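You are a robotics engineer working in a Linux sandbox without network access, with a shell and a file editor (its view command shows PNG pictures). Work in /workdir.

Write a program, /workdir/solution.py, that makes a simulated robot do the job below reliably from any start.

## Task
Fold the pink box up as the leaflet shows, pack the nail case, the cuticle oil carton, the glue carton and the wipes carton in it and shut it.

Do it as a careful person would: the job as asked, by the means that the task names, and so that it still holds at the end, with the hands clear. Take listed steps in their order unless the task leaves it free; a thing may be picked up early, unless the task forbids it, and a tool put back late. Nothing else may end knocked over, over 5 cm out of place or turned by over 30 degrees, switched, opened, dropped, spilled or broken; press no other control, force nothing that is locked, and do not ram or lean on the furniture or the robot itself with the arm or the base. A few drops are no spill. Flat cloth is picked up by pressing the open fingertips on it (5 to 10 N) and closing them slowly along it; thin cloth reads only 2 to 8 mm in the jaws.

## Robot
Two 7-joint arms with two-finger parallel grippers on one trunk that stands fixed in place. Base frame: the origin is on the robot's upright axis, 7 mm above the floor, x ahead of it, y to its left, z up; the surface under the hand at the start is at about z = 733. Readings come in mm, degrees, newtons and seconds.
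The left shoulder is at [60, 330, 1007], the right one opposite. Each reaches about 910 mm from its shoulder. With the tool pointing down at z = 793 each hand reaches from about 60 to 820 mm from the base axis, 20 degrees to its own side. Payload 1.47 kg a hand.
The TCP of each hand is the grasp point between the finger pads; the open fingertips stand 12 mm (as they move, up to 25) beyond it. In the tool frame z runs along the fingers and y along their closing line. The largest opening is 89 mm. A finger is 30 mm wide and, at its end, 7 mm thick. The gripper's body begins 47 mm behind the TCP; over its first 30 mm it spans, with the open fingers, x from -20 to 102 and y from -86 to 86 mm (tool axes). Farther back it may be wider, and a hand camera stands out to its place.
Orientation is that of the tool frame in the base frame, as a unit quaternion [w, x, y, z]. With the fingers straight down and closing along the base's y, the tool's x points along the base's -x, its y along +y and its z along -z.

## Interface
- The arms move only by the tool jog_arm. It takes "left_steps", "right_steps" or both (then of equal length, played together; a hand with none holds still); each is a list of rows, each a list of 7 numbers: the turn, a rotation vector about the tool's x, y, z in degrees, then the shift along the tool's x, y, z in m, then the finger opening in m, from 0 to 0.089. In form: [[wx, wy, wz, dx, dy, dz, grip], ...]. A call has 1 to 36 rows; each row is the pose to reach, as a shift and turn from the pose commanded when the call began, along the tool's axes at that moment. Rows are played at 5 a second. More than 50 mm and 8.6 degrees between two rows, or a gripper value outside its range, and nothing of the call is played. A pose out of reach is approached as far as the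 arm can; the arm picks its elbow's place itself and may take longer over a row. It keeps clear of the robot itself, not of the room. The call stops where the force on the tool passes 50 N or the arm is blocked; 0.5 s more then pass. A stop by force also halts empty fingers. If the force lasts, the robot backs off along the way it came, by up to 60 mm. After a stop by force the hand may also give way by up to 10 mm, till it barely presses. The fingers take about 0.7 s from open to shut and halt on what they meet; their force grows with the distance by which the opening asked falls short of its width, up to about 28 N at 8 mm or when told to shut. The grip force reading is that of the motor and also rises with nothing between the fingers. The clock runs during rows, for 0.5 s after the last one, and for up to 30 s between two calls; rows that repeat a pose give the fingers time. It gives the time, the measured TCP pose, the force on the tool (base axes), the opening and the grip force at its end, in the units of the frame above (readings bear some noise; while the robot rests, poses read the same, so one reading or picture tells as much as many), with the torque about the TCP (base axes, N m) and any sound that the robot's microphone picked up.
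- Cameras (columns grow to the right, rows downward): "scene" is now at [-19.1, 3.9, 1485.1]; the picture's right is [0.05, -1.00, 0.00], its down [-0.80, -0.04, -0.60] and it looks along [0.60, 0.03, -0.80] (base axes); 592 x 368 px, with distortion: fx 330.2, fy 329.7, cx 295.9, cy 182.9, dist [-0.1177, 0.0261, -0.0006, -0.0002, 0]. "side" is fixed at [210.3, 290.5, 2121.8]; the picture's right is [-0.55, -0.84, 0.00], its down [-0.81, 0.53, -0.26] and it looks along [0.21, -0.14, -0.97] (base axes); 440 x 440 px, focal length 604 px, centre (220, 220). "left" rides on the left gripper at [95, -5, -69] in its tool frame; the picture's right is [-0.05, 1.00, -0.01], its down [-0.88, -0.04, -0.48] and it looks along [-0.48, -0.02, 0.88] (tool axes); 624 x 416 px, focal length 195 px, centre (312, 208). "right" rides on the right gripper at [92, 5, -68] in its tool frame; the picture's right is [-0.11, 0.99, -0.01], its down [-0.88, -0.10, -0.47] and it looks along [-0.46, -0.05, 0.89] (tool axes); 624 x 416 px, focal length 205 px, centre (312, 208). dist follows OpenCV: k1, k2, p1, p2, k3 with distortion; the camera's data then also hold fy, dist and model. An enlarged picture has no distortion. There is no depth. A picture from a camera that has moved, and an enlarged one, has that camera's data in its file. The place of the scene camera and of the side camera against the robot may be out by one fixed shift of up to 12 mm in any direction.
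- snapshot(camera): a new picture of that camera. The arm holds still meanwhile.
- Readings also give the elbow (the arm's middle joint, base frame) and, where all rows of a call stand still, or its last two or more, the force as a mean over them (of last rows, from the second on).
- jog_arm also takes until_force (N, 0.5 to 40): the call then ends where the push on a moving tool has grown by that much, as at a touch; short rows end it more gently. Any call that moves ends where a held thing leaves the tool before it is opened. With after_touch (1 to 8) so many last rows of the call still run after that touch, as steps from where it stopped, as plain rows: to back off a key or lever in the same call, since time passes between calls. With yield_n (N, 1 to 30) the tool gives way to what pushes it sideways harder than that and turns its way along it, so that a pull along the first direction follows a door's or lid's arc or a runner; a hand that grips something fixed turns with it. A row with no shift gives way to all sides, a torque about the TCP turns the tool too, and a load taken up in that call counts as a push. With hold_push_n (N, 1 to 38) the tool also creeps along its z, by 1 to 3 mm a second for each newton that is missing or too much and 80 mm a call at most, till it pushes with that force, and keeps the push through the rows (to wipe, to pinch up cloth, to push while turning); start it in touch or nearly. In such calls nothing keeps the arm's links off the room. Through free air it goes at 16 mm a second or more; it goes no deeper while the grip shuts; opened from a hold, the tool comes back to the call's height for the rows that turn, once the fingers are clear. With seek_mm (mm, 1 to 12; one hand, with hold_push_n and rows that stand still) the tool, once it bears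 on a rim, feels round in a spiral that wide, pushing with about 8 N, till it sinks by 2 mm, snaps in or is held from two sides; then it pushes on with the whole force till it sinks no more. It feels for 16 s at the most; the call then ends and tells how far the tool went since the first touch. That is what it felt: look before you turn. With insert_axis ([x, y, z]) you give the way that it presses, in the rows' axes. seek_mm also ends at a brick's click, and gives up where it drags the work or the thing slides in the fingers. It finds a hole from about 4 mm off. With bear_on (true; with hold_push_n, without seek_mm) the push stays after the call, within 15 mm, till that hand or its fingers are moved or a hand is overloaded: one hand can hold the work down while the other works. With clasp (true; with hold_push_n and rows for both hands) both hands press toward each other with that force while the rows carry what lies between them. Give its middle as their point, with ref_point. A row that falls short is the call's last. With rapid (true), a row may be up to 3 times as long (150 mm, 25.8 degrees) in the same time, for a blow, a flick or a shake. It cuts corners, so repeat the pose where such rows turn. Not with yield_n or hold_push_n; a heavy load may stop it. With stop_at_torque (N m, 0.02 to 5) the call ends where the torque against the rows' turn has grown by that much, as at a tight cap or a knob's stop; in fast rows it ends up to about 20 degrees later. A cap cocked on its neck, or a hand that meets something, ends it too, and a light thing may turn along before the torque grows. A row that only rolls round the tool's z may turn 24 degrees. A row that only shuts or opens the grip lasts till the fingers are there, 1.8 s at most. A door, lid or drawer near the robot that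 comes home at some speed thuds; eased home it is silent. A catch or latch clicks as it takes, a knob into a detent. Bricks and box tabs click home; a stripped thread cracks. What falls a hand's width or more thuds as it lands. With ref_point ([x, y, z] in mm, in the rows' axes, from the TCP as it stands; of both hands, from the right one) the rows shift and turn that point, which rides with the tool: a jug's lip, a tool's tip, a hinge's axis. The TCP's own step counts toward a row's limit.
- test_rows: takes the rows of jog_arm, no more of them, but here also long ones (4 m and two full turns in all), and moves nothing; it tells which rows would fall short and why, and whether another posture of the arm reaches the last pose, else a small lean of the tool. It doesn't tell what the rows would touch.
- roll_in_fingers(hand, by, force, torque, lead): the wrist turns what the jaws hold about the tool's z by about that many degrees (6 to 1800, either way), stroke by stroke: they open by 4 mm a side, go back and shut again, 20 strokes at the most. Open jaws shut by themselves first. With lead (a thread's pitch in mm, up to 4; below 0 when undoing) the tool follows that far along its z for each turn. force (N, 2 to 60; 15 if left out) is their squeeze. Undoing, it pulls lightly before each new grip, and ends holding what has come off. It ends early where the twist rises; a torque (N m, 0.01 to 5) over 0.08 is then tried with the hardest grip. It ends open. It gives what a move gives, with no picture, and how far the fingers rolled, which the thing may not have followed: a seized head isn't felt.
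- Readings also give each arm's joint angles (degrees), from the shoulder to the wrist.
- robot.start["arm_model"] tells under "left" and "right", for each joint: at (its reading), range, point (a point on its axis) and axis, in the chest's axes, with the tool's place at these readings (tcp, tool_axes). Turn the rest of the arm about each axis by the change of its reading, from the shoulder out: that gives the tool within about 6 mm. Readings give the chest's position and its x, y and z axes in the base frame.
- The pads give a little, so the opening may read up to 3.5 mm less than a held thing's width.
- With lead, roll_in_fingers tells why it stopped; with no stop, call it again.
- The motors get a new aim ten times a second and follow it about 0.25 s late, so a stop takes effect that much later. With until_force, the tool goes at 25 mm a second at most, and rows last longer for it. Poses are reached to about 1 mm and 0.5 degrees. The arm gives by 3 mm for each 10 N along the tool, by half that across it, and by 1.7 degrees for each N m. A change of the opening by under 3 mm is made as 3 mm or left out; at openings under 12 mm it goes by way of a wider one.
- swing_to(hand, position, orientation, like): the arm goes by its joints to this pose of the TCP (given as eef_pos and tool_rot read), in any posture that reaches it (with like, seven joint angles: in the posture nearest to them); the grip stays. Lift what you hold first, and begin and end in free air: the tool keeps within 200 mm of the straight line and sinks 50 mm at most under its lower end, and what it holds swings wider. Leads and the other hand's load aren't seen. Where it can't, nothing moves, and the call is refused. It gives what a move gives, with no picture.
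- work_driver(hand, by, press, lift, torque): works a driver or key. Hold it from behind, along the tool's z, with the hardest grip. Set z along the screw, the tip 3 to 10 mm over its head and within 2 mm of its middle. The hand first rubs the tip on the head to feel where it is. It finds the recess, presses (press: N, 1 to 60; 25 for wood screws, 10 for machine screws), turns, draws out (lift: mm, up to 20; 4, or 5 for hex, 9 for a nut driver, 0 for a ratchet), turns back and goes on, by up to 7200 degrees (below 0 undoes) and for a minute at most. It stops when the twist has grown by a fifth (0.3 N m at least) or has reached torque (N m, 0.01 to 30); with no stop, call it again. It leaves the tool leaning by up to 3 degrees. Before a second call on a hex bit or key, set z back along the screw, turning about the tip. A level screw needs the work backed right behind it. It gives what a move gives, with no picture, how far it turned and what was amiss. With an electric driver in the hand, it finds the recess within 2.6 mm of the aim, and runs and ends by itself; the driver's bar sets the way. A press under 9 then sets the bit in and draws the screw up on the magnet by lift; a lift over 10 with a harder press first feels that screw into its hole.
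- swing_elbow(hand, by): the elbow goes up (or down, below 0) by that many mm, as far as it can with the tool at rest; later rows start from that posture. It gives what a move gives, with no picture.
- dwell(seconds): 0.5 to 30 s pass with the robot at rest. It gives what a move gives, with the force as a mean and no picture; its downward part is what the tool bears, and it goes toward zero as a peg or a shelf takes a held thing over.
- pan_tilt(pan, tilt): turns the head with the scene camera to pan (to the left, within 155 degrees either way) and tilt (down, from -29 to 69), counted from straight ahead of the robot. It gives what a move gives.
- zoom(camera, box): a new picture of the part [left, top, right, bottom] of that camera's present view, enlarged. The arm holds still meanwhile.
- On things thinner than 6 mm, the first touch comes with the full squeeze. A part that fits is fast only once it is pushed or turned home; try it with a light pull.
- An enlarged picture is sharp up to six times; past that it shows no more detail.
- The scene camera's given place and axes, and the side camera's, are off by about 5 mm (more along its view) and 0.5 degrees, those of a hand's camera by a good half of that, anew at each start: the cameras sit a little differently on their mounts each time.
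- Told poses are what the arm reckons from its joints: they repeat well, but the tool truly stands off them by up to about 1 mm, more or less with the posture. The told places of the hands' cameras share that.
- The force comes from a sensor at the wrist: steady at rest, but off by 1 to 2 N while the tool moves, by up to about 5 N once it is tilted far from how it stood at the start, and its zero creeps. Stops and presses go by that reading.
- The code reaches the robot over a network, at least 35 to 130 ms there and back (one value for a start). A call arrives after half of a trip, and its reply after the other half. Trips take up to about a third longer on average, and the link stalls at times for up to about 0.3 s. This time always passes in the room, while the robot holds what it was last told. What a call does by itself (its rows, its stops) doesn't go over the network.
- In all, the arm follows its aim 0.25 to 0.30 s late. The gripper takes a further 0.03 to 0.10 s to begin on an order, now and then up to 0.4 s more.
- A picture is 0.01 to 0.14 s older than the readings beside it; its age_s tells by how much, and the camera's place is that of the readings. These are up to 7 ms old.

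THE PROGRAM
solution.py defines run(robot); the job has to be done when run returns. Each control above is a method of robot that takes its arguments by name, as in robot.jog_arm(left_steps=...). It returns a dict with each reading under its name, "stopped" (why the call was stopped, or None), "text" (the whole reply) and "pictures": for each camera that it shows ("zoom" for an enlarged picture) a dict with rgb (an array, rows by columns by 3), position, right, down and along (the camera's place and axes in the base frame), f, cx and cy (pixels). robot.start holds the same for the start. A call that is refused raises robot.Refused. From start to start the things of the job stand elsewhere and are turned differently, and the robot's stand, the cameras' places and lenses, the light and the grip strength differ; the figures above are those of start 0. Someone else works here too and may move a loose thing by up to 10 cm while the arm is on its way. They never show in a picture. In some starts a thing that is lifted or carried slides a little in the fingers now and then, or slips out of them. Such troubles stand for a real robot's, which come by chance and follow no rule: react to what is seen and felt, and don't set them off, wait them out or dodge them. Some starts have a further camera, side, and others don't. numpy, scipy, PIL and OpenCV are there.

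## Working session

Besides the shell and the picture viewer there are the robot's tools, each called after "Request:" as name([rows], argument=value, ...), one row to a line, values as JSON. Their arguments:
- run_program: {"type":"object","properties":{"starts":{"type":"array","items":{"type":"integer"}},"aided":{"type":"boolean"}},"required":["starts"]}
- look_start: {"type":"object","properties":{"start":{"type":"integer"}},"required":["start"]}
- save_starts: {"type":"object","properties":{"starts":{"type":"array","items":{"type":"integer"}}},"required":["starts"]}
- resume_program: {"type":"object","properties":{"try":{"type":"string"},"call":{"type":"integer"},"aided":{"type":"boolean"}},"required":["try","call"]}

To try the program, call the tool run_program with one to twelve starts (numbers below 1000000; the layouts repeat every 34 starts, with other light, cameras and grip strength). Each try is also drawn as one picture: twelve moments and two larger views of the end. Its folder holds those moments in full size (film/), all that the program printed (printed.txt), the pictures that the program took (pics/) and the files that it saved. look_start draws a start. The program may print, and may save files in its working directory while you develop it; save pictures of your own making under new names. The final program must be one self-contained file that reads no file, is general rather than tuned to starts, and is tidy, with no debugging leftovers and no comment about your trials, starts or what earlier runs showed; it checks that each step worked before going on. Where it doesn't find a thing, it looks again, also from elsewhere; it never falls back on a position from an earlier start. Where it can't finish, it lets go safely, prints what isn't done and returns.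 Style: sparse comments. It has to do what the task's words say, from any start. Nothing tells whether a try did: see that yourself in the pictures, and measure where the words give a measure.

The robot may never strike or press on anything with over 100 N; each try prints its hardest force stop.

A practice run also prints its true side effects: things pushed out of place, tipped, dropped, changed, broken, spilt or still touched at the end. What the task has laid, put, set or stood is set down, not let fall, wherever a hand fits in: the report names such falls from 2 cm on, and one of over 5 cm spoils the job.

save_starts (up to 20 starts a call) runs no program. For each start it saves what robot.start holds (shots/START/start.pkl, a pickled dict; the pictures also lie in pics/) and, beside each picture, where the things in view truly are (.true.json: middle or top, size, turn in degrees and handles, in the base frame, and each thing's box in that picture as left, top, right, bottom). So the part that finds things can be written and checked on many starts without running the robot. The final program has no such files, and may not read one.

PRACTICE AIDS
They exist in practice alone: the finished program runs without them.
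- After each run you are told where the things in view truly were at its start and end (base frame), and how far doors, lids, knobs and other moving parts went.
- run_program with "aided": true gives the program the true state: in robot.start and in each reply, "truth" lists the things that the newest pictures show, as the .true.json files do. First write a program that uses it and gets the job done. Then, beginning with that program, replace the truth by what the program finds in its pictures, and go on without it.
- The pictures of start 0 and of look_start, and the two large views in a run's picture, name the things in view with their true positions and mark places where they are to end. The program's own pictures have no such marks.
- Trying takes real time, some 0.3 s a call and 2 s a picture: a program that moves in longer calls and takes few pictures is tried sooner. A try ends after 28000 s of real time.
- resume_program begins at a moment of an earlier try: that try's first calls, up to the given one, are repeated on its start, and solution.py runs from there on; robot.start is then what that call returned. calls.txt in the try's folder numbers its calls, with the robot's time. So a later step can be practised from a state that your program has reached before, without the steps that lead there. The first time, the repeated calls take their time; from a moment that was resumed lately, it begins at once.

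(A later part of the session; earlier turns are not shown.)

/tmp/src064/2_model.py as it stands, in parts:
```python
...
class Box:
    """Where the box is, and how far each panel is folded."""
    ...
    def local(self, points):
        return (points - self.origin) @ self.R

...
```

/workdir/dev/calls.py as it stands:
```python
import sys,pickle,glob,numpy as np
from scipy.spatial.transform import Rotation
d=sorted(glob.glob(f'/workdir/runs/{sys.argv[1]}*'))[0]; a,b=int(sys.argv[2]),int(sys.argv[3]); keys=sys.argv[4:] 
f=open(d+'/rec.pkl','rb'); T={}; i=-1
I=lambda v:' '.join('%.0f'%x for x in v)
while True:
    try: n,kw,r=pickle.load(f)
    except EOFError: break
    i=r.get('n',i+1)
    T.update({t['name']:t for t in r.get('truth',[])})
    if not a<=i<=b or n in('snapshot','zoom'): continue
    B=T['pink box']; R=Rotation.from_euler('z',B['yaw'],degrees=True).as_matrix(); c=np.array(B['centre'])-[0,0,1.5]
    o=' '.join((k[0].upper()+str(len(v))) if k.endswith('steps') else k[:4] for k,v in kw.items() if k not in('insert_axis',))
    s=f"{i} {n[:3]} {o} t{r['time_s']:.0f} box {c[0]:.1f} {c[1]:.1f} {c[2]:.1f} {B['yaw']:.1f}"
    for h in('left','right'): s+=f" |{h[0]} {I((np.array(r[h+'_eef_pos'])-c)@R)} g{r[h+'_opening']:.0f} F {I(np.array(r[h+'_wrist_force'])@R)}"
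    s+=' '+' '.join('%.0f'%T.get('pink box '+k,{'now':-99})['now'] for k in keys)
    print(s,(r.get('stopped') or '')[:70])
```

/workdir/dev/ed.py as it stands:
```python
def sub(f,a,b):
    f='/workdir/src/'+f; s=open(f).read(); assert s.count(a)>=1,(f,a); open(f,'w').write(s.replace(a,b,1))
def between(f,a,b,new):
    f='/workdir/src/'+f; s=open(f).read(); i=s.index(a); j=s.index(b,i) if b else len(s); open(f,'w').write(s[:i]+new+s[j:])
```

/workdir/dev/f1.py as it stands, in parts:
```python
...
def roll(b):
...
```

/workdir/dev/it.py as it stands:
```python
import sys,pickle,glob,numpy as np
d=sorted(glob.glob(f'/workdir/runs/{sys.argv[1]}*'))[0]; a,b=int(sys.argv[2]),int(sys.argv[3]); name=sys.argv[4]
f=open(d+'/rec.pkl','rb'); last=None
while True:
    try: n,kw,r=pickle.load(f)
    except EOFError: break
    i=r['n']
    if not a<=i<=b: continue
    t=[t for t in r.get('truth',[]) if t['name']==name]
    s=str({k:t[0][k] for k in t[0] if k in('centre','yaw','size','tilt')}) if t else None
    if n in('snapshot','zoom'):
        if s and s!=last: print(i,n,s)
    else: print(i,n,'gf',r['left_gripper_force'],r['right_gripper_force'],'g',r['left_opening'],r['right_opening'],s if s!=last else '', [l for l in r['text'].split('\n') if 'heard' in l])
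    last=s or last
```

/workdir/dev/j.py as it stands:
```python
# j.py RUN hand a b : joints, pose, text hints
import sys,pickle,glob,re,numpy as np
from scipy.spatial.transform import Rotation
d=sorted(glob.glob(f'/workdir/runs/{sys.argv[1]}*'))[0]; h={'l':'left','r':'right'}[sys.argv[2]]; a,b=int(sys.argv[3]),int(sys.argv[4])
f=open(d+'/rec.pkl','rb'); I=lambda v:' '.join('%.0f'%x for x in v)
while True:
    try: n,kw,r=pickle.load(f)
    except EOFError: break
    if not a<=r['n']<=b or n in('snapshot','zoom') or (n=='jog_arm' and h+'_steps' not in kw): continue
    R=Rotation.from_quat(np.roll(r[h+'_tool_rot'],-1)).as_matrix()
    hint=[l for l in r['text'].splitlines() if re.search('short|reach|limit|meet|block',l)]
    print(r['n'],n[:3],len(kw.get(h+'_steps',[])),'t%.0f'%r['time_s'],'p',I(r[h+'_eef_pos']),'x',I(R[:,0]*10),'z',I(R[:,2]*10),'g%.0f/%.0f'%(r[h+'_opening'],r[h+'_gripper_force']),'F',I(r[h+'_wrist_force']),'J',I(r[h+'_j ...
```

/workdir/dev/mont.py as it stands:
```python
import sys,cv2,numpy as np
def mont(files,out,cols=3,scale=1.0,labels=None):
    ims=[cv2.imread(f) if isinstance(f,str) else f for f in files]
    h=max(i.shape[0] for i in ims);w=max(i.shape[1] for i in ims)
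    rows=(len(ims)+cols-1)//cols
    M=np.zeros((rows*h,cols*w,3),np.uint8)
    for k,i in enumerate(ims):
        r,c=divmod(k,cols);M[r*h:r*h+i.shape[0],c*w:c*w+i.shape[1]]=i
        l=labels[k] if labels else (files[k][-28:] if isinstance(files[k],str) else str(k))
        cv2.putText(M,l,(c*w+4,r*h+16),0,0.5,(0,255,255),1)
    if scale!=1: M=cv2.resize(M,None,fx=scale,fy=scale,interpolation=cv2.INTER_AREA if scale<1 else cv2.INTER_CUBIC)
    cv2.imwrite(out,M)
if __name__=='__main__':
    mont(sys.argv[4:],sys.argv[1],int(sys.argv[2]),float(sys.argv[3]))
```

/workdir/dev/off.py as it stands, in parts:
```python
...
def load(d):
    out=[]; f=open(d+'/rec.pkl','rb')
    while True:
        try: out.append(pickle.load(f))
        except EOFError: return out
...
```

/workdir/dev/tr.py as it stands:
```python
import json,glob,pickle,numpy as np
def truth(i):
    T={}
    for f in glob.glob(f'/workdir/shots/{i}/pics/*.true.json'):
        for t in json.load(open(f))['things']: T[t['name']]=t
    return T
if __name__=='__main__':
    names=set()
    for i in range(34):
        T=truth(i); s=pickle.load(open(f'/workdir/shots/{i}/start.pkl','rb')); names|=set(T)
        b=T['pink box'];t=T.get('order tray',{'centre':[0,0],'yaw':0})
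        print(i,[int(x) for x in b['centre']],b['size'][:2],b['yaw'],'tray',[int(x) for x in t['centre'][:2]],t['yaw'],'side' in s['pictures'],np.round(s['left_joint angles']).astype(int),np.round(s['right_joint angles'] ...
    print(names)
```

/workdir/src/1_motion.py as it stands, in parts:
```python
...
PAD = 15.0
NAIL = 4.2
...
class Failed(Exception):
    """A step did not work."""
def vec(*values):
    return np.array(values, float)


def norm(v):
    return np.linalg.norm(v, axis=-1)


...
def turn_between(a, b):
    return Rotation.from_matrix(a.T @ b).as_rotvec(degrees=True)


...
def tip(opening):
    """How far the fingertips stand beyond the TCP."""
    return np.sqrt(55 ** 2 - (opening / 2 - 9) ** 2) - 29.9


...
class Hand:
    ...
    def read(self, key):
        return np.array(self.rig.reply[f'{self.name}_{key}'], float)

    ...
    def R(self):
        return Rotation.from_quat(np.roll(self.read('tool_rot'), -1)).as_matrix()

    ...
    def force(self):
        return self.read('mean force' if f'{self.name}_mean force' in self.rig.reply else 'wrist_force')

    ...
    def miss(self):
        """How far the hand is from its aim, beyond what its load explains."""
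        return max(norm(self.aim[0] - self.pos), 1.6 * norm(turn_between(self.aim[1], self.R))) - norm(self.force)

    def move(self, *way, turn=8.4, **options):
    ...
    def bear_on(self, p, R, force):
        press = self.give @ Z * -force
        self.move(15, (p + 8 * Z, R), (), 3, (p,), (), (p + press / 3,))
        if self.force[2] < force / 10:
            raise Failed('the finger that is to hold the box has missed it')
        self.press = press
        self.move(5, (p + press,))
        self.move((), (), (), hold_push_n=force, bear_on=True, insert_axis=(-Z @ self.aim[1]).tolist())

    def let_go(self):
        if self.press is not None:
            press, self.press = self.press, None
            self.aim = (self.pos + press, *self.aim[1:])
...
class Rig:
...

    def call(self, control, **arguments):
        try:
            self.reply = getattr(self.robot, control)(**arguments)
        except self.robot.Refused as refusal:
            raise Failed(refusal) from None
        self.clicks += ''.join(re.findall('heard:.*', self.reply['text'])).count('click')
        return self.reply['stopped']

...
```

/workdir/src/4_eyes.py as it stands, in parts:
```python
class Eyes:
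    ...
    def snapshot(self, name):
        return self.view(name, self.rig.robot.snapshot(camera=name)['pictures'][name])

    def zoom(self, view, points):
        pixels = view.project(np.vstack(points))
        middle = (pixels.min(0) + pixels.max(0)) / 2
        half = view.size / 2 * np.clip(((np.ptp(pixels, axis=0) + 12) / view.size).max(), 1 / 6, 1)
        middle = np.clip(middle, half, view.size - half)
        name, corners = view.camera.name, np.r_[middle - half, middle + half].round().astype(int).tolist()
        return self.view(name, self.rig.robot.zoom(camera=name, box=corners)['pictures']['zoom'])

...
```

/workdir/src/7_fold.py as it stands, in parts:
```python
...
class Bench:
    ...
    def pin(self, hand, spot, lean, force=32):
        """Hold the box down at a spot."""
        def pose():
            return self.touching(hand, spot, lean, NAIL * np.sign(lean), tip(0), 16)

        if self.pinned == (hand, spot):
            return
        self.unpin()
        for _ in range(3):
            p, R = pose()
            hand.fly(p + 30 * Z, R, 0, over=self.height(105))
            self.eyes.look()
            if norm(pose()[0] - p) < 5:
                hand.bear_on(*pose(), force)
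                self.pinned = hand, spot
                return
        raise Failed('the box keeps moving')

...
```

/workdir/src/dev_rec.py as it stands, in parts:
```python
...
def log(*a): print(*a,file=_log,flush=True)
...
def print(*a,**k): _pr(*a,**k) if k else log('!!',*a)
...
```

```bash
cd /workdir && python3 - <<'E'
exec(open('dev/ed.py').read())
sub('1_motion.py',"""        return max(norm(self.aim[0] - self.pos), 1.6 * norm(turn_between(self.aim[1], self.R))) - norm(self.force)
""","""        off, turned = self.pos - self.aim[0], 1.6 * turn_between(self.aim[1], self.R)
        return max(min(norm(off), norm(off - self.give @ self.force)), norm(turned)) - norm(self.force)
""")
E
sed -n '/find_items/,$p' runs/071_start90/log.txt | cut -c1-160;  python3 dev/it.py 071_start90 295 330 'nail case' | cut -c1-200; python3 dev/it.py 071_start90 295 312 'wipes carton' | grep centre;  python3 dev/it.py 071_start90 295 330 'cuticle oil carton' | grep centre; python3 dev/j.py 071_start90 r 305 320; python3 dev/j.py 071_start90 l 305 320
```

```text
== find_items['cuticle oil carton'] #283 t500
== draw_near #295 t506
 look#300 [-0.6  0.9 -0.1] -0.2 moved 3 sup 0.72 cpu 0.2 
 look#304 [-0.6  0.6 -0.1] -0.4 moved 3 sup 0.66 cpu 0.2 
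== pack['nail case'] #304 t522
  stopped: stopped in row 7 (right hand): the force on the tool changed by as much as was asked; the commanded pose now lies on the row's line, as far along as 
!! Trouble: a finger met something above the nail case
  stopped: stopped in row 15 (right hand): the force on the tool changed by as much as was asked; the commanded pose now lies on the row's line, as far along as
== pack['cuticle oil carton'] #351 t568
  stopped: stopped in row 15 (right hand): the force on the tool changed by as much as was asked; the commanded pose now lies on the row's line, as far along as
== pack['glue carton'] #374 t592
  stopped: stopped in row 15 (left hand): the force on the tool changed by as much as was asked; the commanded pose now lies on the row's line, as far along as 
== pack['wipes carton'] #399 t623
  stopped: stopped in row 14 (left hand): the force on the tool changed by as much as was asked; the commanded pose now lies on the row's line, as far along as 
== shut #424 t654 443 274 2
 look#456 [-0.   1.2 -0.1] -0.4 moved 1 sup 0.53 cpu 2.9 LID=96/91
== park #456 t708
!! The box is folded, packed and shut.
295 zoom {'centre': [617.0, -36.0, 751.0], 'size': [55.0, 80.0, 18.0], 'yaw': -26.0, 'tilt': 0}
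296 jog_arm gf 0.1 12.4 g 24.8 0.0  []
297 jog_arm gf 0.0 0.1 g 24.8 40.0  []
301 jog_arm gf 0.0 0.2 g 24.8 40.0  []
308 jog_arm gf 0.0 0.1 g 24.8 69.6  []
312 jog_arm gf 0.0 0.1 g 24.8 62.4  []
313 jog_arm gf 0.1 0.0 g 24.8 62.8  []
314 jog_arm gf 0.0 0.3 g 36.8 62.8  []
315 jog_arm gf 0.1 0.0 g 36.8 74.4  []
316 jog_arm gf 0.0 0.2 g 36.8 74.4  []
317 jog_arm gf 0.0 0.0 g 36.8 74.8  []
295 zoom {'centre': [447.0, 68.0, 751.0], 'size': [64.0, 34.0, 18.0], 'yaw': -124.0, 'tilt': 0}
295 zoom {'centre': [572.0, 9.0, 755.0], 'size': [76.0, 28.0, 25.0], 'yaw': 73.0, 'tilt': 0}
313 jog_arm gf 0.1 0.0 g 24.8 62.8 {'centre': [572.0, 8.0, 755.0], 'size': [76.0, 28.0, 25.0], 'yaw': 73.0, 'tilt': 0} []
314 jog_arm gf 0.0 0.3 g 36.8 62.8 {'centre': [572.0, 9.0, 755.0], 'size': [76.0, 28.0, 25.0], 'yaw': 73.0, 'tilt': 0} []
315 jog_arm gf 0.1 0.0 g 36.8 74.4 {'centre': [570.0, 9.0, 755.0], 'size': [76.0, 28.0, 25.0], 'yaw': 70.0, 'tilt': 0} []
308 jog 10 t526 p 616 -39 824 x 4 9 1 z 0 1 -10 g70/0 F -0 0 -0 J 2 40 30 92 -20 49 -25 
312 jog 3 t527 p 616 -40 801 x 4 9 1 z 0 1 -10 g62/0 F -0 0 0 J 3 42 29 92 -21 46 -25 
313 jog 8 t529 p 616 -40 780 x 4 9 1 z 0 1 -10 g63/0 F -0 0 -0 J 4 44 28 92 -22 44 -24 
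315 jog 2 t532 p 616 -40 780 x 4 9 1 z 0 1 -10 g74/0 F -0 0 -0 J 4 44 28 93 -22 44 -24 
316 jog 6 t534 p 615 -43 878 x 4 9 1 z 0 1 -10 g74/0 F -1 0 -0 J 1 35 32 90 -17 55 -27 
317 jog 12 t537 p 510 -220 1130 x 9 0 4 z 4 0 -9 g75/0 F -1 0 -0 J -12 -21 23 117 5 61 10 
314 jog 2 t530 p 522 521 1128 x 9 0 4 z 4 -0 -9 g37/0 F 1 1 0 J -58 -12 28 108 18 65 -35 
317 jog 12 t537 p 511 280 1130 x 9 0 4 z 4 -0 -9 g37/0 F 1 1 0 J -48 -31 42 118 25 66 -13 
```

```bash
cd /workdir && sed -n '/== shut/,$p' runs/071_start46/log.txt | cut -c1-160; python3 dev/calls.py 071_start46 366 418 'back wall' 'lid' 'lid flap' 'left lid wing' 'right lid wing' 'left side' 'right side' 'inner wall' | cut -c1-170 | sed 's/box [0-9.]* [0-9.]* [0-9.]* //'
```

```text
== shut #361 t561 482 150 -5
!! Trouble: the lid jams
 look#392 [-0.6  0.6 -0.4] 0.7 moved 22 sup 0.66 cpu 19.6 BW=48/47 LID=34/35
== park #419 t669
!! The box is folded, packed and shut.
366 jog R11 t569 -5.0 |l 60 186 380 g25 F 0 -0 -0 |r 49 -106 99 g0 F -0 1 0 34 -1 52 93 95 90 90 98 
370 jog R10 t572 -5.0 |l 60 186 381 g25 F -0 -0 -0 |r 48 -106 70 g0 F -1 -0 12 34 -1 52 93 95 90 90 98 
371 jog R3 t573 -5.0 |l 60 186 381 g25 F 0 -0 -0 |r 48 -106 68 g0 F -3 -3 31 34 -1 52 93 95 90 90 98 
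372 jog R3 hold bear t574 -4.0 |l 64 179 380 g25 F 0 -0 -0 |r 42 -116 48 g0 F -0 -0 0 34 -1 52 93 95 90 90 98 
373 jog L6 t577 -4.0 |l -10 265 220 g88 F 0 -0 -0 |r 41 -116 32 g0 F -0 0 0 34 -1 52 93 95 90 90 98 
374 jog L7 t580 -4.0 |l -10 236 150 g88 F 0 -0 0 |r 41 -116 32 g0 F -0 0 0 34 -1 52 93 95 90 90 98 
375 jog L29 t586 -4.0 |l -16 -62 138 g88 F 0 -0 0 |r 41 -114 32 g0 F -0 0 0 34 55 52 93 95 90 90 98 
376 jog L4 t588 -4.0 |l -15 -50 126 g89 F 1 0 0 |r 41 -114 32 g0 F -0 0 0 34 58 52 93 95 90 90 98 
377 jog L2 t590 -4.0 |l -15 -48 118 g89 F -0 -1 1 |r 41 -116 32 g0 F -0 0 0 34 60 56 93 95 90 90 98 
378 jog L3 t591 -4.0 |l -15 -45 110 g89 F 1 -2 1 |r 41 -121 32 g0 F -0 0 0 34 67 59 93 95 90 90 98 
379 jog L3 t592 -4.0 |l -16 -48 103 g90 F 0 -3 4 |r 40 -134 32 g0 F -0 0 0 34 70 57 93 94 90 90 98 
380 jog L2 t593 -4.0 |l -16 -47 108 g90 F -2 1 11 |r 40 -134 32 g0 F 0 0 0 34 67 55 93 94 90 90 98 
381 jog L1 t594 -4.0 |l -16 -47 110 g91 F -3 -0 17 |r 40 -134 33 g0 F -0 0 0 34 66 54 93 94 90 90 98 
382 jog L3 t595 -4.0 |l -15 -48 110 g90 F -0 -1 3 |r 39 -134 32 g0 F -0 0 0 34 65 56 93 94 90 90 98 
383 jog L6 t597 -4.0 |l -16 -52 180 g88 F 0 -1 0 |r 40 -132 32 g0 F -0 0 0 34 52 52 93 94 90 90 98 
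384 jog R5 t599 -4.0 |l -16 -52 179 g88 F -0 -1 0 |r 45 -128 65 g0 F -0 0 -0 34 52 52 93 94 90 90 98 
385 jog L10 R10 t602 -4.0 |l 61 162 380 g88 F 0 -0 -0 |r 96 -337 380 g0 F -0 0 0 47 35 52 93 94 90 90 98 
393 jog R12 t625 -4.0 |l 61 162 380 g88 F 0 -0 -0 |r 51 -103 99 g0 F -0 0 0 47 35 52 93 94 90 90 98 
397 jog R10 t628 -3.0 |l 64 161 380 g88 F -0 -0 -0 |r 49 -104 70 g0 F -1 -0 13 47 35 52 93 94 90 90 98 
398 jog R3 t630 -3.0 |l 63 160 381 g88 F 0 -0 -0 |r 49 -103 69 g0 F -2 -2 30 47 35 52 93 94 90 90 95 
399 jog R3 hold bear t631 -3.0 |l 63 160 381 g88 F 0 -0 -0 |r 49 -103 69 g0 F -3 -3 33 47 35 52 93 94 90 90 93 
400 jog L10 t634 -3.0 |l -14 152 208 g88 F 0 -1 -0 |r 49 -103 69 g0 F -2 -2 32 47 35 52 93 94 90 90 92 
401 jog L18 t638 -3.0 |l -15 -59 135 g88 F -0 -0 0 |r 49 -103 69 g0 F -2 -2 32 47 61 52 93 94 90 90 91 
402 jog L4 t640 -3.0 |l -15 -46 127 g88 F 0 0 0 |r 49 -103 69 g0 F -2 -2 32 47 62 52 93 94 90 90 91 
403 jog L2 t641 -3.0 |l -15 -41 119 g89 F -1 -2 1 |r 49 -103 69 g0 F -2 -2 32 47 65 57 93 94 90 90 91 
404 jog L3 t642 -3.0 |l -14 -35 112 g89 F -1 -3 3 |r 49 -103 69 g0 F -2 -2 32 47 65 71 93 94 90 90 91 
405 jog L3 t644 -3.0 |l -14 -24 105 g90 F -1 -4 7 |r 49 -103 69 g0 F -1 -2 32 47 65 92 93 94 90 90 91 
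406 jog L2 t644 -3.0 |l -14 -24 106 g90 F -0 -3 5 |r 49 -103 69 g0 F -2 -2 32 47 66 97 93 94 90 90 91 
407 jog L1 t645 -3.0 |l -14 -26 103 g90 F 0 -3 3 |r 49 -103 69 g0 F -2 -3 32 47 68 100 93 94 90 90 91 
408 jog L2 t646 -3.0 |l -14 -25 97 g89 F -1 -3 4 |r 49 -103 69 g0 F -2 -2 32 47 71 105 92 94 90 90 91 
409 jog L2 t647 -3.0 |l -14 -26 89 g88 F -1 -5 5 |r 49 -103 69 g0 F -2 -3 33 47 75 109 92 94 90 90 91 
410 jog L2 t648 -3.0 |l -14 -29 81 g88 F -1 -6 4 |r 49 -103 69 g0 F -2 -2 32 47 78 109 92 93 90 90 91 
411 jog L2 t649 -3.0 |l -14 -30 74 g89 F -0 -4 3 |r 49 -103 69 g0 F -1 -1 32 47 81 108 92 93 90 90 91 
412 jog L8 t652 -3.0 |l -15 -39 63 g89 F -2 -1 4 |r 49 -103 69 g0 F -1 -2 32 47 93 86 92 93 90 90 90 
413 jog L15 t655 -3.0 |l -15 61 161 g88 F -0 -1 -0 |r 49 -103 68 g0 F -2 -2 32 87 93 86 92 93 90 90 90 
414 jog R6 t658 -3.0 |l -14 61 161 g88 F -0 -1 -0 |r 50 -103 80 g0 F -0 1 0 87 93 86 92 93 90 90 90 
415 jog R7 t660 -3.0 |l -14 61 161 g88 F -0 -1 0 |r -2 -190 149 g0 F -0 0 0 87 93 86 92 93 90 90 90 
416 dwe seco t669 -3.0 |l -14 61 161 g88 F 0 -1 -0 |r -2 -190 149 g0 F -0 0 0 87 93 86 92 93 90 90 90 
```

```bash
cd /workdir && cat > dev/hold.py <<'E'
# where the holder's edge sits on the front wall when shutting
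exec(open('/workdir/dev/off.py').read())
for a in sys.argv[1:]:
 for d in sorted(glob.glob(f'/workdir/runs/{a}*')):
    m=re.search(r'== shut #(\d+)',open(d+'/log.txt').read())
    if not m: continue
    f=open(d+'/rec.pkl','rb'); T={}; out=[]; prev=[]
    while True:
        try: n,kw,r=pickle.load(f)
        except EOFError: break
        T.update({t['name']:t for t in r.get('truth',[])})
        if 'left_eef_pos' not in r or r['n']<=int(m.group(1)): continue
        B=T['pink box']; b=Box(vec(*B['centre'])-1.5*Z,B['yaw']); R=Rotation.from_quat(np.roll(r['right_tool_rot'],-1)).as_matrix()
        e=b.local(vec(*r['right_eef_pos'])+R@vec(-PAD,NAIL,tip(0))); prev.append((e,r['right_wrist_force'][2],-np.degrees(np.arcsin(R[2,0]))))
        if 'hold_push_n' in kw: out.append([' '.join('(%.1f %.0f F%.0f)'%(p[0][1],p[0][2],p[1]) for p in prev[-3:])+' roll%.0f'%prev[-1][2],0])
        if out: out[-1][1]=max(out[-1][1],round(float(norm(vec(*r['left_wrist_force'])))))
    print(os.path.basename(d),*[f'{a} L{b} |' for a,b in out])
E
python3 dev/hold.py 068 070 071
```

```text
068_start35 (-89.4 81 F-0) (-88.0 50 F27) (-87.8 50 F34) roll-0 L8 |
068_start43 (-88.1 83 F0) (-87.9 49 F25) (-87.8 49 F34) roll-1 L11 |
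068_start59 (-88.5 82 F0) (-89.0 50 F27) (-88.7 49 F33) roll-1 L9 |
068_start61 (-89.5 81 F1) (-89.3 50 F27) (-88.5 50 F32) roll-1 L10 |
070_start41 (-90.5 81 F-1) (-98.8 28 F-1) (-99.2 10 F-1) roll0 L17 | (-115.0 81 F-1) (-111.6 28 F-1) (-111.3 9 F-1) roll0 L16 | (-89.9 81 F-0) (-89.7 50 F26) (-89.0 50 F33) roll-1 L18 | (-90.8 81 F-1) (-90.0 50 F26) (-90.4 49 F32) roll-1 L11 |
070_start47 (-88.8 81 F0) (-88.0 49 F28) (-87.5 49 F32) roll-1 L10 |
070_start48 (-88.8 81 F0) (-89.2 49 F25) (-88.8 49 F34) roll-0 L7 |
070_start50 (-89.5 83 F-1) (-88.4 50 F23) (-88.1 49 F34) roll-1 L7 |
070_start53 (-90.6 81 F-0) (-89.6 50 F27) (-88.8 49 F33) roll-1 L10 |
070_start55 (-89.1 80 F0) (-88.5 49 F27) (-88.4 49 F33) roll-1 L9 |
070_start56 (-88.3 81 F1) (-88.4 50 F29) (-88.3 49 F33) roll-1 L10 |
070_start63 (-88.9 81 F0) (-87.8 50 F28) (-87.5 50 F34) roll-1 L11 |
071_start40 (-88.9 51 F9) (-88.6 50 F26) (-87.6 50 F34) roll-1 L8 |
071_start42 (-87.9 51 F11) (-87.0 49 F28) (-86.9 49 F33) roll-1 L9 |
071_start44 (-88.2 51 F10) (-87.2 50 F25) (-87.0 50 F33) roll-1 L10 |
071_start46 (-89.6 51 F12) (-89.9 50 F31) (-99.5 29 F0) roll0 L17 | (-87.3 52 F13) (-86.4 50 F30) (-86.3 50 F33) roll-1 L8 |
071_start49 (-90.6 51 F11) (-89.5 50 F29) (-89.3 50 F33) roll-1 L9 |
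071_start51 (-89.4 50 F10) (-88.7 49 F26) (-88.1 48 F33) roll-1 L9 |
071_start52 (-88.0 50 F9) (-87.2 49 F26) (-87.0 48 F33) roll-1 L9 |
071_start54 (-90.0 50 F9) (-88.8 49 F26) (-88.7 49 F33) roll-1 L8 |
071_start57 (-87.1 51 F11) (-86.4 50 F28) (-86.3 50 F34) roll-1 L10 |
071_start60 (-88.1 51 F10) (-87.0 50 F28) (-86.9 50 F33) roll-1 L10 |
071_start77 (-88.1 52 F10) (-87.2 51 F27) (-87.2 50 F33) roll-1 L8 |
071_start90 (-89.6 51 F10) (-88.5 49 F28) (-88.4 49 F33) roll-1 L10 |
```

```bash
cd /workdir && python3 - <<'E'
exec(open('dev/ed.py').read())
sub('1_motion.py',"""bear_on=True, insert_axis=(-Z @ self.aim[1]).tolist())
""","""bear_on=True, insert_axis=(-Z @ self.aim[1]).tolist())
        if self.force[2] < force / 2:
            self.press = None
            raise Failed('the finger that is to hold the box has slid off it')
""")
sub('1_motion.py',"""    def call(self, control, **arguments):
        try:
            self.reply = getattr(self.robot, control)(**arguments)
        except self.robot.Refused as refusal:
            raise Failed(refusal) from None
""","""    def ask(self, control, **arguments):
        try:
            return getattr(self.robot, control)(**arguments)
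        except self.robot.Refused as refusal:
            raise Failed(refusal) from None

    def call(self, control, **arguments):
        self.reply = self.ask(control, **arguments)
""")
sub('4_eyes.py',"self.rig.robot.snapshot(camera=name)","self.rig.ask('snapshot', camera=name)")
sub('4_eyes.py',"self.rig.robot.zoom(camera=name, box=corners)","self.rig.ask('zoom', camera=name, box=corners)")
sub('7_fold.py',"        if self.pinned == (hand, spot):\n","        if self.pinned == (hand, spot) and hand.force[2] > force / 2:\n")
E
src/mk.sh dev_rec.py
```

```text
(no output)
```

Request:
run_program(starts=[45,62,64,65,66,67,68,69,70,92,93,95], aided=true)

```text
start 45: the program ran to its end; ended at 633 s after 397 calls; force stops 0; side effects: none; picture: runs/072_start45/film.png
truly, at the start (base frame, mm): pink box middle [521.0, 111.0, 747.0], turned 9.0 degrees; nail case middle [590.0, -166.0, 759.0], turned -146.0 degrees; pink box inside top [520.0, 113.0, 749.0], turned 9.0 degrees; cuticle oil carton middle [641.0, -227.0, 761.0], turned 46.0 degrees; glue carton middle [682.0, -268.0, 759.0], turned -102.0 degrees; wipes carton middle [693.0, -352.0, 758.0], turned 16.0 degrees; order tray middle [644.0, -240.0, 750.0], turned -55.0 degrees; pink box left side middle [411.0, 94.0, 747.0], turned to 0.0 degrees (shut 90.0, open 0.0); pink box left back ear middle [393.0, 208.0, 747.0], turned to 0.0 degrees (shut 90.0, open 0.0); pink box back wall middle [502.0, 226.0, 747.0], turned to -0.0 degrees (shut 90.0, open 0.0); pink box left front ear middle [430.0, -22.0, 747.0], turned to -0.0 degrees (shut 90.0, open 0.0); pink box front wall middle [539.0, -3.0, 747.0], turned to -0.0 degrees (shut 90.0, open 0.0); pink box left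 lid wing middle [385.0, 322.0, 747.0], turned to 0.0 degrees (shut 90.0, open 0.0); pink box right side middle [630.0, 129.0, 747.0], turned to 0.0 degrees (shut 90.0, open 0.0); pink box lid middle [485.0, 335.0, 747.0], turned to 0.0 degrees (shut 90.0, open 0.0); pink box right back ear middle [612.0, 242.0, 747.0], turned to 0.0 degrees (shut 90.0, open 0.0)
truly, at the end (base frame, mm): pink box middle [507.0, 115.0, 747.0], turned 10.0 degrees; nail case middle [467.0, 139.0, 758.0], turned 10.0 degrees; pink box inside top [507.0, 117.0, 749.0], turned 10.0 degrees; cuticle oil carton middle [489.0, 72.0, 760.0], turned 10.0 degrees; glue carton middle [533.0, 166.0, 758.0], turned -170.0 degrees; wipes carton middle [543.0, 120.0, 757.0], turned 10.0 degrees; pink box right back ear middle [551.0, 213.0, 771.0], turned to 89.4 degrees (shut 90.0, open 0.0); pink box back wall middle [492.0, 207.0, 771.0], turned to 87.3 degrees (shut 90.0, open 0.0); pink box wall top middle [523.0, 28.0, 796.0], turned to 84.4 degrees (shut 90.0, open 0.0); pink box lid middle [506.0, 122.0, 796.0], turned to 92.1 degrees (shut 90.0, open 0.0); order tray middle [644.0, -239.0, 750.0], turned -55.0 degrees; pink box left back ear middle [434.0, 192.0, 771.0], turned to 89.4 degrees (shut 90.0, open 0.0); pink box right lid wing middle [587.0, 133.0, 777.0], turned to 91.7 degrees (shut 90.0, open 0.0); pink box front wall middle [523.0, 25.0, 771.0], turned to 89.5 degrees (shut 90.0, open 0.0); pink box lid flap middle [521.0, 36.0, 777.0], turned to 86.1 degrees (shut 90.0, open 0.0); box leaflet middle [837.0, 257.0, 878.0], turned -85.0 degrees
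truly, parts that move: pink box left side turns from 90 (shut) to 0 (open) degrees: 0 at the start, 0 to 150.8 on the way, 89.9 at the end; pink box left back ear turns from 90 (shut) to 0 (open) degrees: 0 at the start, -44.9 to 160.2 on the way, 89.4 at the end; pink box back wall turns from 90 (shut) to 0 (open) degrees: -0 at the start, -0 to 89.3 on the way, 87.3 at the end; pink box left front ear turns from 90 (shut) to 0 (open) degrees: -0 at the start, -45 to 160.3 on the way, 89.6 at the end; pink box front wall turns from 90 (shut) to 0 (open) degrees: -0 at the start, -0.3 to 90.6 on the way, 89.5 at the end; pink box left lid wing turns from 90 (shut) to 0 (open) degrees: 0 at the start, 0 to 160.1 on the way, 88.6 at the end; pink box right side turns from 90 (shut) to 0 (open) degrees: 0 at the start, 0 to 151.4 on the way, 89.7 at the end; pink box lid turns from 90 (shut) to 0 (open) degrees: 0 at the start, -1.3 to 92.1 on the way, 92.1 at the end

start 62: the simulator could not run this start; take another

start 64: the program ran to its end; ended at 604 s after 386 calls; force stops 0; side effects: none; picture: runs/072_start64/film.png
truly, at the start (base frame, mm): pink box middle [526.0, 77.0, 742.0], turned -6.0 degrees; nail case middle [557.0, -225.0, 754.0], turned -135.0 degrees; pink box inside top [526.0, 79.0, 743.0], turned -6.0 degrees; cuticle oil carton middle [627.0, -237.0, 756.0], turned 93.0 degrees; glue carton middle [668.0, -198.0, 755.0], turned 85.0 degrees; wipes carton middle [720.0, -221.0, 753.0], turned 78.0 degrees; pink box left side middle [415.0, 88.0, 742.0], turned to 0.0 degrees (shut 90.0, open 0.0); pink box left front ear middle [404.0, -29.0, 742.0], turned to -0.0 degrees (shut 90.0, open 0.0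); pink box front wall middle [514.0, -38.0, 742.0], turned to -0.0 degrees (shut 90.0, open 0.0); pink box wall top middle [512.0, -65.0, 742.0], turned to -0.0 degrees (shut 90.0, open 0.0); pink box inner wall middle [509.0, -92.0, 742.0], turned to 0.0 degrees (shut 90.0, open 0.0); pink box left back ear middle [427.0, 203.0, 742.0], turned to 0.0 degrees (shut 90.0, open 0.0); pink box back wall middle [537.0, 192.0, 742.0], turned to -0.0 degrees (shut 90.0, open 0.0); pink box right side middle [636.0, 66.0, 742.0], turned to 0.0 degrees (shut 90.0, open 0.0); order tray middle [642.0, -213.0, 745.0], turned 8.0 degrees; pink box right front ear middle [624.0, -51.0, 742.0], turned to -0.0 degrees (shut 90.0, open 0.0)
truly, at the end (base frame, mm): pink box middle [512.0, 110.0, 742.0], turned -5.0 degrees; nail case middle [480.0, 145.0, 752.0], turned -5.0 degrees; pink box inside top [512.0, 112.0, 743.0], turned -5.0 degrees; cuticle oil carton middle [486.0, 73.0, 755.0], turned -5.0 degrees; glue carton middle [553.0, 153.0, 754.0], turned -5.0 degrees; wipes carton middle [551.0, 106.0, 752.0], turned -5.0 degrees; pink box back wall middle [520.0, 203.0, 766.0], turned to 87.3 degrees (shut 90.0, open 0.0); pink box right back ear middle [579.0, 194.0, 766.0], turned to 89.4 degrees (shut 90.0, open 0.0); pink box wall top middle [505.0, 22.0, 790.0], turned to 82.6 degrees (shut 90.0, open 0.0); pink box left back ear middle [460.0, 204.0, 766.0], turned to 89.4 degrees (shut 90.0, open 0.0); order tray middle [642.0, -213.0, 745.0], turned 8.0 degrees; pink box lid middle [513.0, 118.0, 790.0], turned to 92.3 degrees (shut 90.0, open 0.0); pink box right front ear middle [562.0, 18.0, 766.0], turned to 89.6 degrees (shut 90.0, open 0.0); pink box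 front wall middle [505.0, 19.0, 766.0], turned to 89.5 degrees (shut 90.0, open 0.0); pink box lid flap middle [505.0, 30.0, 771.0], turned to 85.9 degrees (shut 90.0, open 0.0); pink box inner wall middle [505.0, 26.0, 767.0], turned to 97.8 degrees (shut 90.0, open 0.0)
truly, parts that move: pink box left side turns from 90 (shut) to 0 (open) degrees: 0 at the start, 0 to 150.3 on the way, 89.6 at the end; pink box left front ear turns from 90 (shut) to 0 (open) degrees: -0 at the start, -43.3 to 160.4 on the way, 89.6 at the end; pink box front wall turns from 90 (shut) to 0 (open) degrees: -0 at the start, -0.5 to 90.5 on the way, 89.5 at the end; pink box wall top turns from 90 (shut) to 0 (open) degrees: -0 at the start, -0 to 97 on the way, 82.6 at the end; pink box inner wall turns from 90 (shut) to 0 (open) degrees: 0 at the start, 0 to 108.8 on the way, 97.8 at the end; pink box left back ear turns from 90 (shut) to 0 (open) degrees: 0 at the start, -43.3 to 160.2 on the way, 89.4 at the end; pink box back wall turns from 90 (shut) to 0 (open) degrees: -0 at the start, -0 to 89.8 on the way, 87.3 at the end; pink box right side turns from 90 (shut) to 0 (open) degrees: 0 at the start, 0 to 152.5 on the way, 90 at the end

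start 65: the program ran to its end; ended at 616 s after 394 calls; force stops 0; side effects: none; picture: runs/072_start65/film.png
truly, at the start (base frame, mm): pink box middle [596.0, 153.0, 742.0], turned 0.0 degrees; nail case middle [707.0, -97.0, 754.0], turned 67.0 degrees; pink box inside top [596.0, 155.0, 743.0], turned 0.0 degrees; cuticle oil carton middle [650.0, -232.0, 756.0], turned 125.0 degrees; glue carton middle [691.0, -183.0, 755.0], turned -37.0 degrees; wipes carton middle [627.0, -293.0, 753.0], turned 94.0 degrees; pink box left side middle [485.0, 154.0, 742.0], turned to 0.0 degrees (shut 90.0, open 0.0); pink box left front ear middle [485.0, 37.0, 742.0], turned to -0.0 degrees (shut 90.0, open 0.0); pink box left back ear middle [486.0, 269.0, 742.0], turned to 0.0 degrees (shut 90.0, open 0.0); pink box front wall middle [595.0, 38.0, 742.0], turned to -0.0 degrees (shut 90.0, open 0.0); pink box wall top middle [595.0, 10.0, 742.0], turned to -0.0 degrees (shut 90.0, open 0.0); pink box inner wall middle [595.0, -17.0, 742.0], turned to 0.0 degrees (shut 90.0, open 0.0); pink box back wall middle [597.0, 269.0, 742.0], turned to -0.0 degrees (shut 90.0, open 0.0); order tray middle [669.0, -198.0, 745.0], turned -120.0 degrees; pink box right side middle [707.0, 153.0, 742.0], turned to 0.0 degrees (shut 90.0, open 0.0); pink box right front ear middle [706.0, 35.0, 742.0], turned to -0.0 degrees (shut 90.0, open 0.0)
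truly, at the end (base frame, mm): pink box middle [511.0, 117.0, 742.0], turned 0.0 degrees; nail case middle [476.0, 151.0, 752.0], turned 180.0 degrees; pink box inside top [511.0, 119.0, 743.0], turned 0.0 degrees; cuticle oil carton middle [488.0, 76.0, 755.0], turned 180.0 degrees; glue carton middle [546.0, 162.0, 753.0], turned 0.0 degrees; wipes carton middle [549.0, 116.0, 752.0], turned 0.0 degrees; pink box right back ear middle [571.0, 205.0, 766.0], turned to 89.4 degrees (shut 90.0, open 0.0); pink box back wall middle [511.0, 210.0, 766.0], turned to 87.2 degrees (shut 90.0, open 0.0); pink box wall top middle [512.0, 28.0, 790.0], turned to 84.0 degrees (shut 90.0, open 0.0); pink box lid middle [511.0, 124.0, 792.0], turned to 91.3 degrees (shut 90.0, open 0.0); pink box left back ear middle [452.0, 205.0, 766.0], turned to 89.4 degrees (shut 90.0, open 0.0); order tray middle [669.0, -198.0, 745.0], turned -120.0 degrees; pink box lid flap middle [512.0, 36.0, 775.0], turned to 86.9 degrees (shut 90.0, open 0.0); pink box right lid wing middle [594.0, 121.0, 773.0], turned to 88.9 degrees (shut 90.0, open 0.0); pink box right front ear middle [569.0, 28.0, 766.0], turned to 89.6 degrees (shut 90.0, open 0.0); pink box front wall middle [512.0, 25.0, 766.0], turned to 89.5 degrees (shut 90.0, open 0.0)
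truly, parts that move: pink box left side turns from 90 (shut) to 0 (open) degrees: 0 at the start, 0 to 149.7 on the way, 89.2 at the end; pink box left front ear turns from 90 (shut) to 0 (open) degrees: -0 at the start, -40.9 to 160.3 on the way, 89.6 at the end; pink box left back ear turns from 90 (shut) to 0 (open) degrees: 0 at the start, -40.8 to 159.4 on the way, 89.4 at the end; pink box front wall turns from 90 (shut) to 0 (open) degrees: -0 at the start, -1.2 to 90.5 on the way, 89.5 at the end; pink box wall top turns from 90 (shut) to 0 (open) degrees: -0 at the start, -0 to 92.5 on the way, 84 at the end; pink box inner wall turns from 90 (shut) to 0 (open) degrees: 0 at the start, 0 to 108.8 on the way, 96.4 at the end; pink box back wall turns from 90 (shut) to 0 (open) degrees: -0 at the start, -0 to 89.3 on the way, 87.2 at the end; pink box right side turns from 90 (shut) to 0 (open) degrees: 0 at the start, 0 to 150.3 on the way, 89.1 at the end

start 66: the program ran to its end; ended at 634 s after 399 calls; force stops 0; side effects: none; picture: runs/072_start66/film.png
truly, at the start (base frame, mm): pink box middle [513.0, 246.0, 737.0], turned 7.0 degrees; nail case middle [678.0, -45.0, 748.0], turned -49.0 degrees; pink box inside top [512.0, 248.0, 738.0], turned 7.0 degrees; cuticle oil carton middle [597.0, -42.0, 751.0], turned 99.0 degrees; glue carton middle [559.0, -45.0, 749.0], turned -79.0 degrees; wipes carton middle [494.0, -52.0, 748.0], turned -25.0 degrees; pink box left side middle [403.0, 232.0, 737.0], turned to 0.0 degrees (shut 90.0, open 0.0); pink box back wall middle [498.0, 361.0, 737.0], turned to -0.0 degrees (shut 90.0, open 0.0); pink box front wall middle [527.0, 132.0, 737.0], turned to -0.0 degrees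 (shut 90.0, open 0.0); pink box left back ear middle [388.0, 347.0, 737.0], turned to 0.0 degrees (shut 90.0, open 0.0); pink box left front ear middle [418.0, 116.0, 737.0], turned to -0.0 degrees (shut 90.0, open 0.0); order tray middle [589.0, -65.0, 740.0], turned 178.0 degrees; pink box wall top middle [531.0, 104.0, 737.0], turned to -0.0 degrees (shut 90.0, open 0.0); pink box right side middle [622.0, 260.0, 737.0], turned to 0.0 degrees (shut 90.0, open 0.0); pink box inner wall middle [534.0, 78.0, 737.0], turned to 0.0 degrees (shut 90.0, open 0.0); pink box right back ear middle [608.0, 375.0, 737.0], turned to 0.0 degrees (shut 90.0, open 0.0)
truly, at the end (base frame, mm): pink box middle [458.0, 163.0, 737.0], turned 5.0 degrees; nail case middle [421.0, 192.0, 747.0], turned 4.0 degrees; pink box inside top [458.0, 165.0, 738.0], turned 5.0 degrees; cuticle oil carton middle [437.0, 118.0, 750.0], turned 5.0 degrees; glue carton middle [489.0, 210.0, 748.0], turned -175.0 degrees; wipes carton middle [495.0, 164.0, 747.0], turned 4.0 degrees; pink box right back ear middle [510.0, 256.0, 761.0], turned to 89.4 degrees (shut 90.0, open 0.0); pink box lid middle [457.0, 170.0, 787.0], turned to 91.3 degrees (shut 90.0, open 0.0); pink box back wall middle [450.0, 256.0, 761.0], turned to 87.2 degrees (shut 90.0, open 0.0); pink box right lid wing middle [539.0, 173.0, 768.0], turned to 89.2 degrees (shut 90.0, open 0.0); pink box right side middle [544.0, 170.0, 761.0], turned to 89.0 degrees (shut 90.0, open 0.0); order tray middle [589.0, -65.0, 740.0], turned 178.0 degrees; box leaflet middle [827.0, 378.0, 868.0], turned -78.0 degrees; pink box left back ear middle [391.0, 246.0, 761.0], turned to 89.4 degrees (shut 90.0, open 0.0); pink box wall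 top middle [465.0, 75.0, 785.0], turned to 81.8 degrees (shut 90.0, open 0.0); pink box left lid wing middle [376.0, 160.0, 768.0], turned to 91.6 degrees (shut 90.0, open 0.0)
truly, parts that move: pink box left side turns from 90 (shut) to 0 (open) degrees: 0 at the start, 0 to 151 on the way, 90 at the end; pink box back wall turns from 90 (shut) to 0 (open) degrees: -0 at the start, -0 to 89.8 on the way, 87.2 at the end; pink box front wall turns from 90 (shut) to 0 (open) degrees: -0 at the start, -0.3 to 90.5 on the way, 89.5 at the end; pink box left back ear turns from 90 (shut) to 0 (open) degrees: 0 at the start, -46 to 160 on the way, 89.4 at the end; pink box left front ear turns from 90 (shut) to 0 (open) degrees: -0 at the start, -46.1 to 159.2 on the way, 89.6 at the end; pink box wall top turns from 90 (shut) to 0 (open) degrees: -0 at the start, -0.1 to 95.8 on the way, 81.8 at the end; pink box right side turns from 90 (shut) to 0 (open) degrees: 0 at the start, 0 to 148.9 on the way, 89 at the end; pink box inner wall turns from 90 (shut) to 0 (open) degrees: 0 at the start, 0 to 109.2 on the way, 98 at the end

start 67: the program ran to its end; ended at 682 s after 432 calls; force stops 0; side effects: none; picture: runs/072_start67/film.png
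truly, at the start (base frame, mm): pink box middle [443.0, 282.0, 742.0], turned 9.0 degrees; nail case middle [737.0, 2.0, 753.0], turned 25.0 degrees; pink box inside top [443.0, 283.0, 743.0], turned 9.0 degrees; cuticle oil carton middle [655.0, -30.0, 757.0], turned -73.0 degrees; glue carton middle [613.0, -75.0, 754.0], turned 134.0 degrees; wipes carton middle [548.0, -117.0, 753.0], turned 16.0 degrees; pink box left side middle [334.0, 264.0, 742.0], turned to 0.0 degrees (shut 90.0, open 0.0); pink box front wall middle [461.0, 167.0, 742.0], turned to -0.0 degrees (shut 90.0, open 0.0); pink box wall top middle [465.0, 140.0, 742.0], turned to -0.0 degrees (shut 90.0, open 0.0); pink box right side middle [552.0, 299.0, 742.0], turned to 0.0 degrees (shut 90.0, open 0.0); pink box left front ear middle [352.0, 148.0, 742.0], turned to -0.0 degrees (shut 90.0, open 0.0); pink box back wall middle [425.0, 396.0, 742.0], turned to -0.0 degrees (shut 90.0, open 0.0); pink box inner wall middle [470.0, 114.0, 742.0], turned to 0.0 degrees (shut 90.0, open 0.0); pink box right front ear middle [570.0, 183.0, 742.0], turned to -0.0 degrees (shut 90.0, open 0.0); pink box left back ear middle [316.0, 378.0, 742.0], turned to 0.0 degrees (shut 90.0, open 0.0); pink box right back ear middle [534.0, 413.0, 742.0], turned to 0.0 degrees (shut 90.0, open 0.0)
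truly, at the end (base frame, mm): pink box middle [417.0, 191.0, 742.0], turned 10.0 degrees; nail case middle [379.0, 217.0, 752.0], turned 10.0 degrees; pink box inside top [416.0, 192.0, 743.0], turned 10.0 degrees; cuticle oil carton middle [399.0, 147.0, 756.0], turned -170.0 degrees; glue carton middle [445.0, 241.0, 753.0], turned -170.0 degrees; wipes carton middle [452.0, 196.0, 752.0], turned 10.0 degrees; box leaflet middle [780.0, 364.0, 873.0], turned -62.0 degrees; pink box right back ear middle [461.0, 288.0, 766.0], turned to 89.4 degrees (shut 90.0, open 0.0); pink box right lid wing middle [497.0, 208.0, 772.0], turned to 90.2 degrees (shut 90.0, open 0.0); pink box right side middle [502.0, 205.0, 766.0], turned to 89.4 degrees (shut 90.0, open 0.0); pink box lid middle [415.0, 198.0, 790.0], turned to 92.3 degrees (shut 90.0, open 0.0); pink box back wall middle [401.0, 282.0, 766.0], turned to 87.3 degrees (shut 90.0, open 0.0); order tray middle [646.0, -67.0, 745.0], turned -148.0 degrees; pink box left back ear middle [343.0, 268.0, 766.0], turned to 89.4 degrees (shut 90.0, open 0.0); pink box wall top middle [432.0, 103.0, 790.0], turned to 85.8 degrees (shut 90.0, open 0.0); pink box right front ear middle [488.0, 113.0, 766.0], turned to 89.6 degrees (shut 90.0, open 0.0)
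truly, parts that move: pink box left side turns from 90 (shut) to 0 (open) degrees: 0 at the start, 0 to 149 on the way, 89.2 at the end; pink box front wall turns from 90 (shut) to 0 (open) degrees: -0 at the start, -0.7 to 90.6 on the way, 89.5 at the end; pink box wall top turns from 90 (shut) to 0 (open) degrees: -0 at the start, -0.1 to 97.3 on the way, 85.8 at the end; pink box right side turns from 90 (shut) to 0 (open) degrees: 0 at the start, 0 to 150.6 on the way, 89.4 at the end; pink box left front ear turns from 90 (shut) to 0 (open) degrees: -0 at the start, -38.4 to 159.8 on the way, 89.6 at the end; pink box back wall turns from 90 (shut) to 0 (open) degrees: -0 at the start, -0 to 89.4 on the way, 87.3 at the end; pink box inner wall turns from 90 (shut) to 0 (open) degrees: 0 at the start, 0 to 110.4 on the way, 94.7 at the end; pink box right front ear turns from 90 (shut) to 0 (open) degrees: -0 at the start, -43.9 to 160.4 on the way, 89.6 at the end

start 68: the simulator could not run this start; take another

start 69: the program ran to its end; ended at 623 s after 399 calls; force stops 0; side effects: none; picture: runs/072_start69/film.png
truly, at the start (base frame, mm): pink box middle [430.0, 24.0, 738.0], turned -10.0 degrees; nail case middle [489.0, -237.0, 749.0], turned -170.0 degrees; pink box inside top [430.0, 25.0, 739.0], turned -10.0 degrees; cuticle oil carton middle [553.0, -226.0, 752.0], turned 112.0 degrees; glue carton middle [592.0, -199.0, 750.0], turned 121.0 degrees; wipes carton middle [648.0, -156.0, 749.0], turned 165.0 degrees; pink box back wall middle [450.0, 138.0, 738.0], turned to -0.0 degrees (shut 90.0, open 0.0); pink box right back ear middle [559.0, 118.0, 738.0], turned to 0.0 degrees (shut 90.0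, open 0.0); pink box left back ear middle [341.0, 156.0, 738.0], turned to 0.0 degrees (shut 90.0, open 0.0); pink box right side middle [539.0, 4.0, 738.0], turned to 0.0 degrees (shut 90.0, open 0.0); pink box left side middle [321.0, 43.0, 738.0], turned to 0.0 degrees (shut 90.0, open 0.0); pink box lid middle [470.0, 246.0, 738.0], turned to 0.0 degrees (shut 90.0, open 0.0); pink box right lid wing middle [569.0, 232.0, 738.0], turned to 0.0 degrees (shut 90.0, open 0.0); order tray middle [571.0, -219.0, 741.0], turned 22.0 degrees; pink box left lid wing middle [371.0, 267.0, 738.0], turned to 0.0 degrees (shut 90.0, open 0.0); pink box front wall middle [410.0, -90.0, 738.0], turned to -0.0 degrees (shut 90.0, open 0.0)
truly, at the end (base frame, mm): pink box middle [436.0, 74.0, 738.0], turned -10.0 degrees; nail case middle [407.0, 113.0, 748.0], turned 170.0 degrees; pink box inside top [436.0, 76.0, 739.0], turned -10.0 degrees; cuticle oil carton middle [404.0, 38.0, 751.0], turned 169.0 degrees; glue carton middle [478.0, 114.0, 749.0], turned 170.0 degrees; wipes carton middle [471.0, 66.0, 748.0], turned 170.0 degrees; box leaflet middle [756.0, 181.0, 869.0], turned -93.0 degrees; order tray middle [571.0, -219.0, 741.0], turned 22.0 degrees; pink box wall top middle [420.0, -13.0, 786.0], turned to 81.8 degrees (shut 90.0, open 0.0); pink box right front ear middle [477.0, -23.0, 762.0], turned to 89.6 degrees (shut 90.0, open 0.0); pink box right back ear middle [511.0, 151.0, 762.0], turned to 89.4 degrees (shut 90.0, open 0.0); pink box back wall middle [453.0, 166.0, 762.0], turned to 87.3 degrees (shut 90.0, open 0.0); pink box lid flap middle [422.0, -5.0, 770.0], turned to 87.3 degrees (shut 90.0, open 0.0); pink box front wall middle [420.0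, -16.0, 762.0], turned to 89.5 degrees (shut 90.0, open 0.0); pink box inner wall middle [421.0, -9.0, 763.0], turned to 97.9 degrees (shut 90.0, open 0.0); pink box right lid wing middle [518.0, 63.0, 769.0], turned to 89.9 degrees (shut 90.0, open 0.0)
truly, parts that move: pink box back wall turns from 90 (shut) to 0 (open) degrees: -0 at the start, -0 to 89.8 on the way, 87.3 at the end; pink box right back ear turns from 90 (shut) to 0 (open) degrees: 0 at the start, -37 to 160.7 on the way, 89.4 at the end; pink box left back ear turns from 90 (shut) to 0 (open) degrees: 0 at the start, -42.7 to 160 on the way, 89.4 at the end; pink box right side turns from 90 (shut) to 0 (open) degrees: 0 at the start, 0 to 148.9 on the way, 89.1 at the end; pink box left side turns from 90 (shut) to 0 (open) degrees: 0 at the start, 0 to 150.1 on the way, 89.6 at the end; pink box lid turns from 90 (shut) to 0 (open) degrees: 0 at the start, -1.3 to 91.6 on the way, 91.5 at the end; pink box right lid wing turns from 90 (shut) to 0 (open) degrees: 0 at the start, 0 to 159.4 on the way, 89.9 at the end; pink box left lid wing turns from 90 (shut) to 0 (open) degrees: 0 at the start, 0 to 158.4 on the way, 89.3 at the end

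start 70: the simulator could not run this start; take another

start 92: the simulator could not run this start; take another

start 93: the simulator could not run this start; take another

start 95: the simulator could not run this start; take another
```

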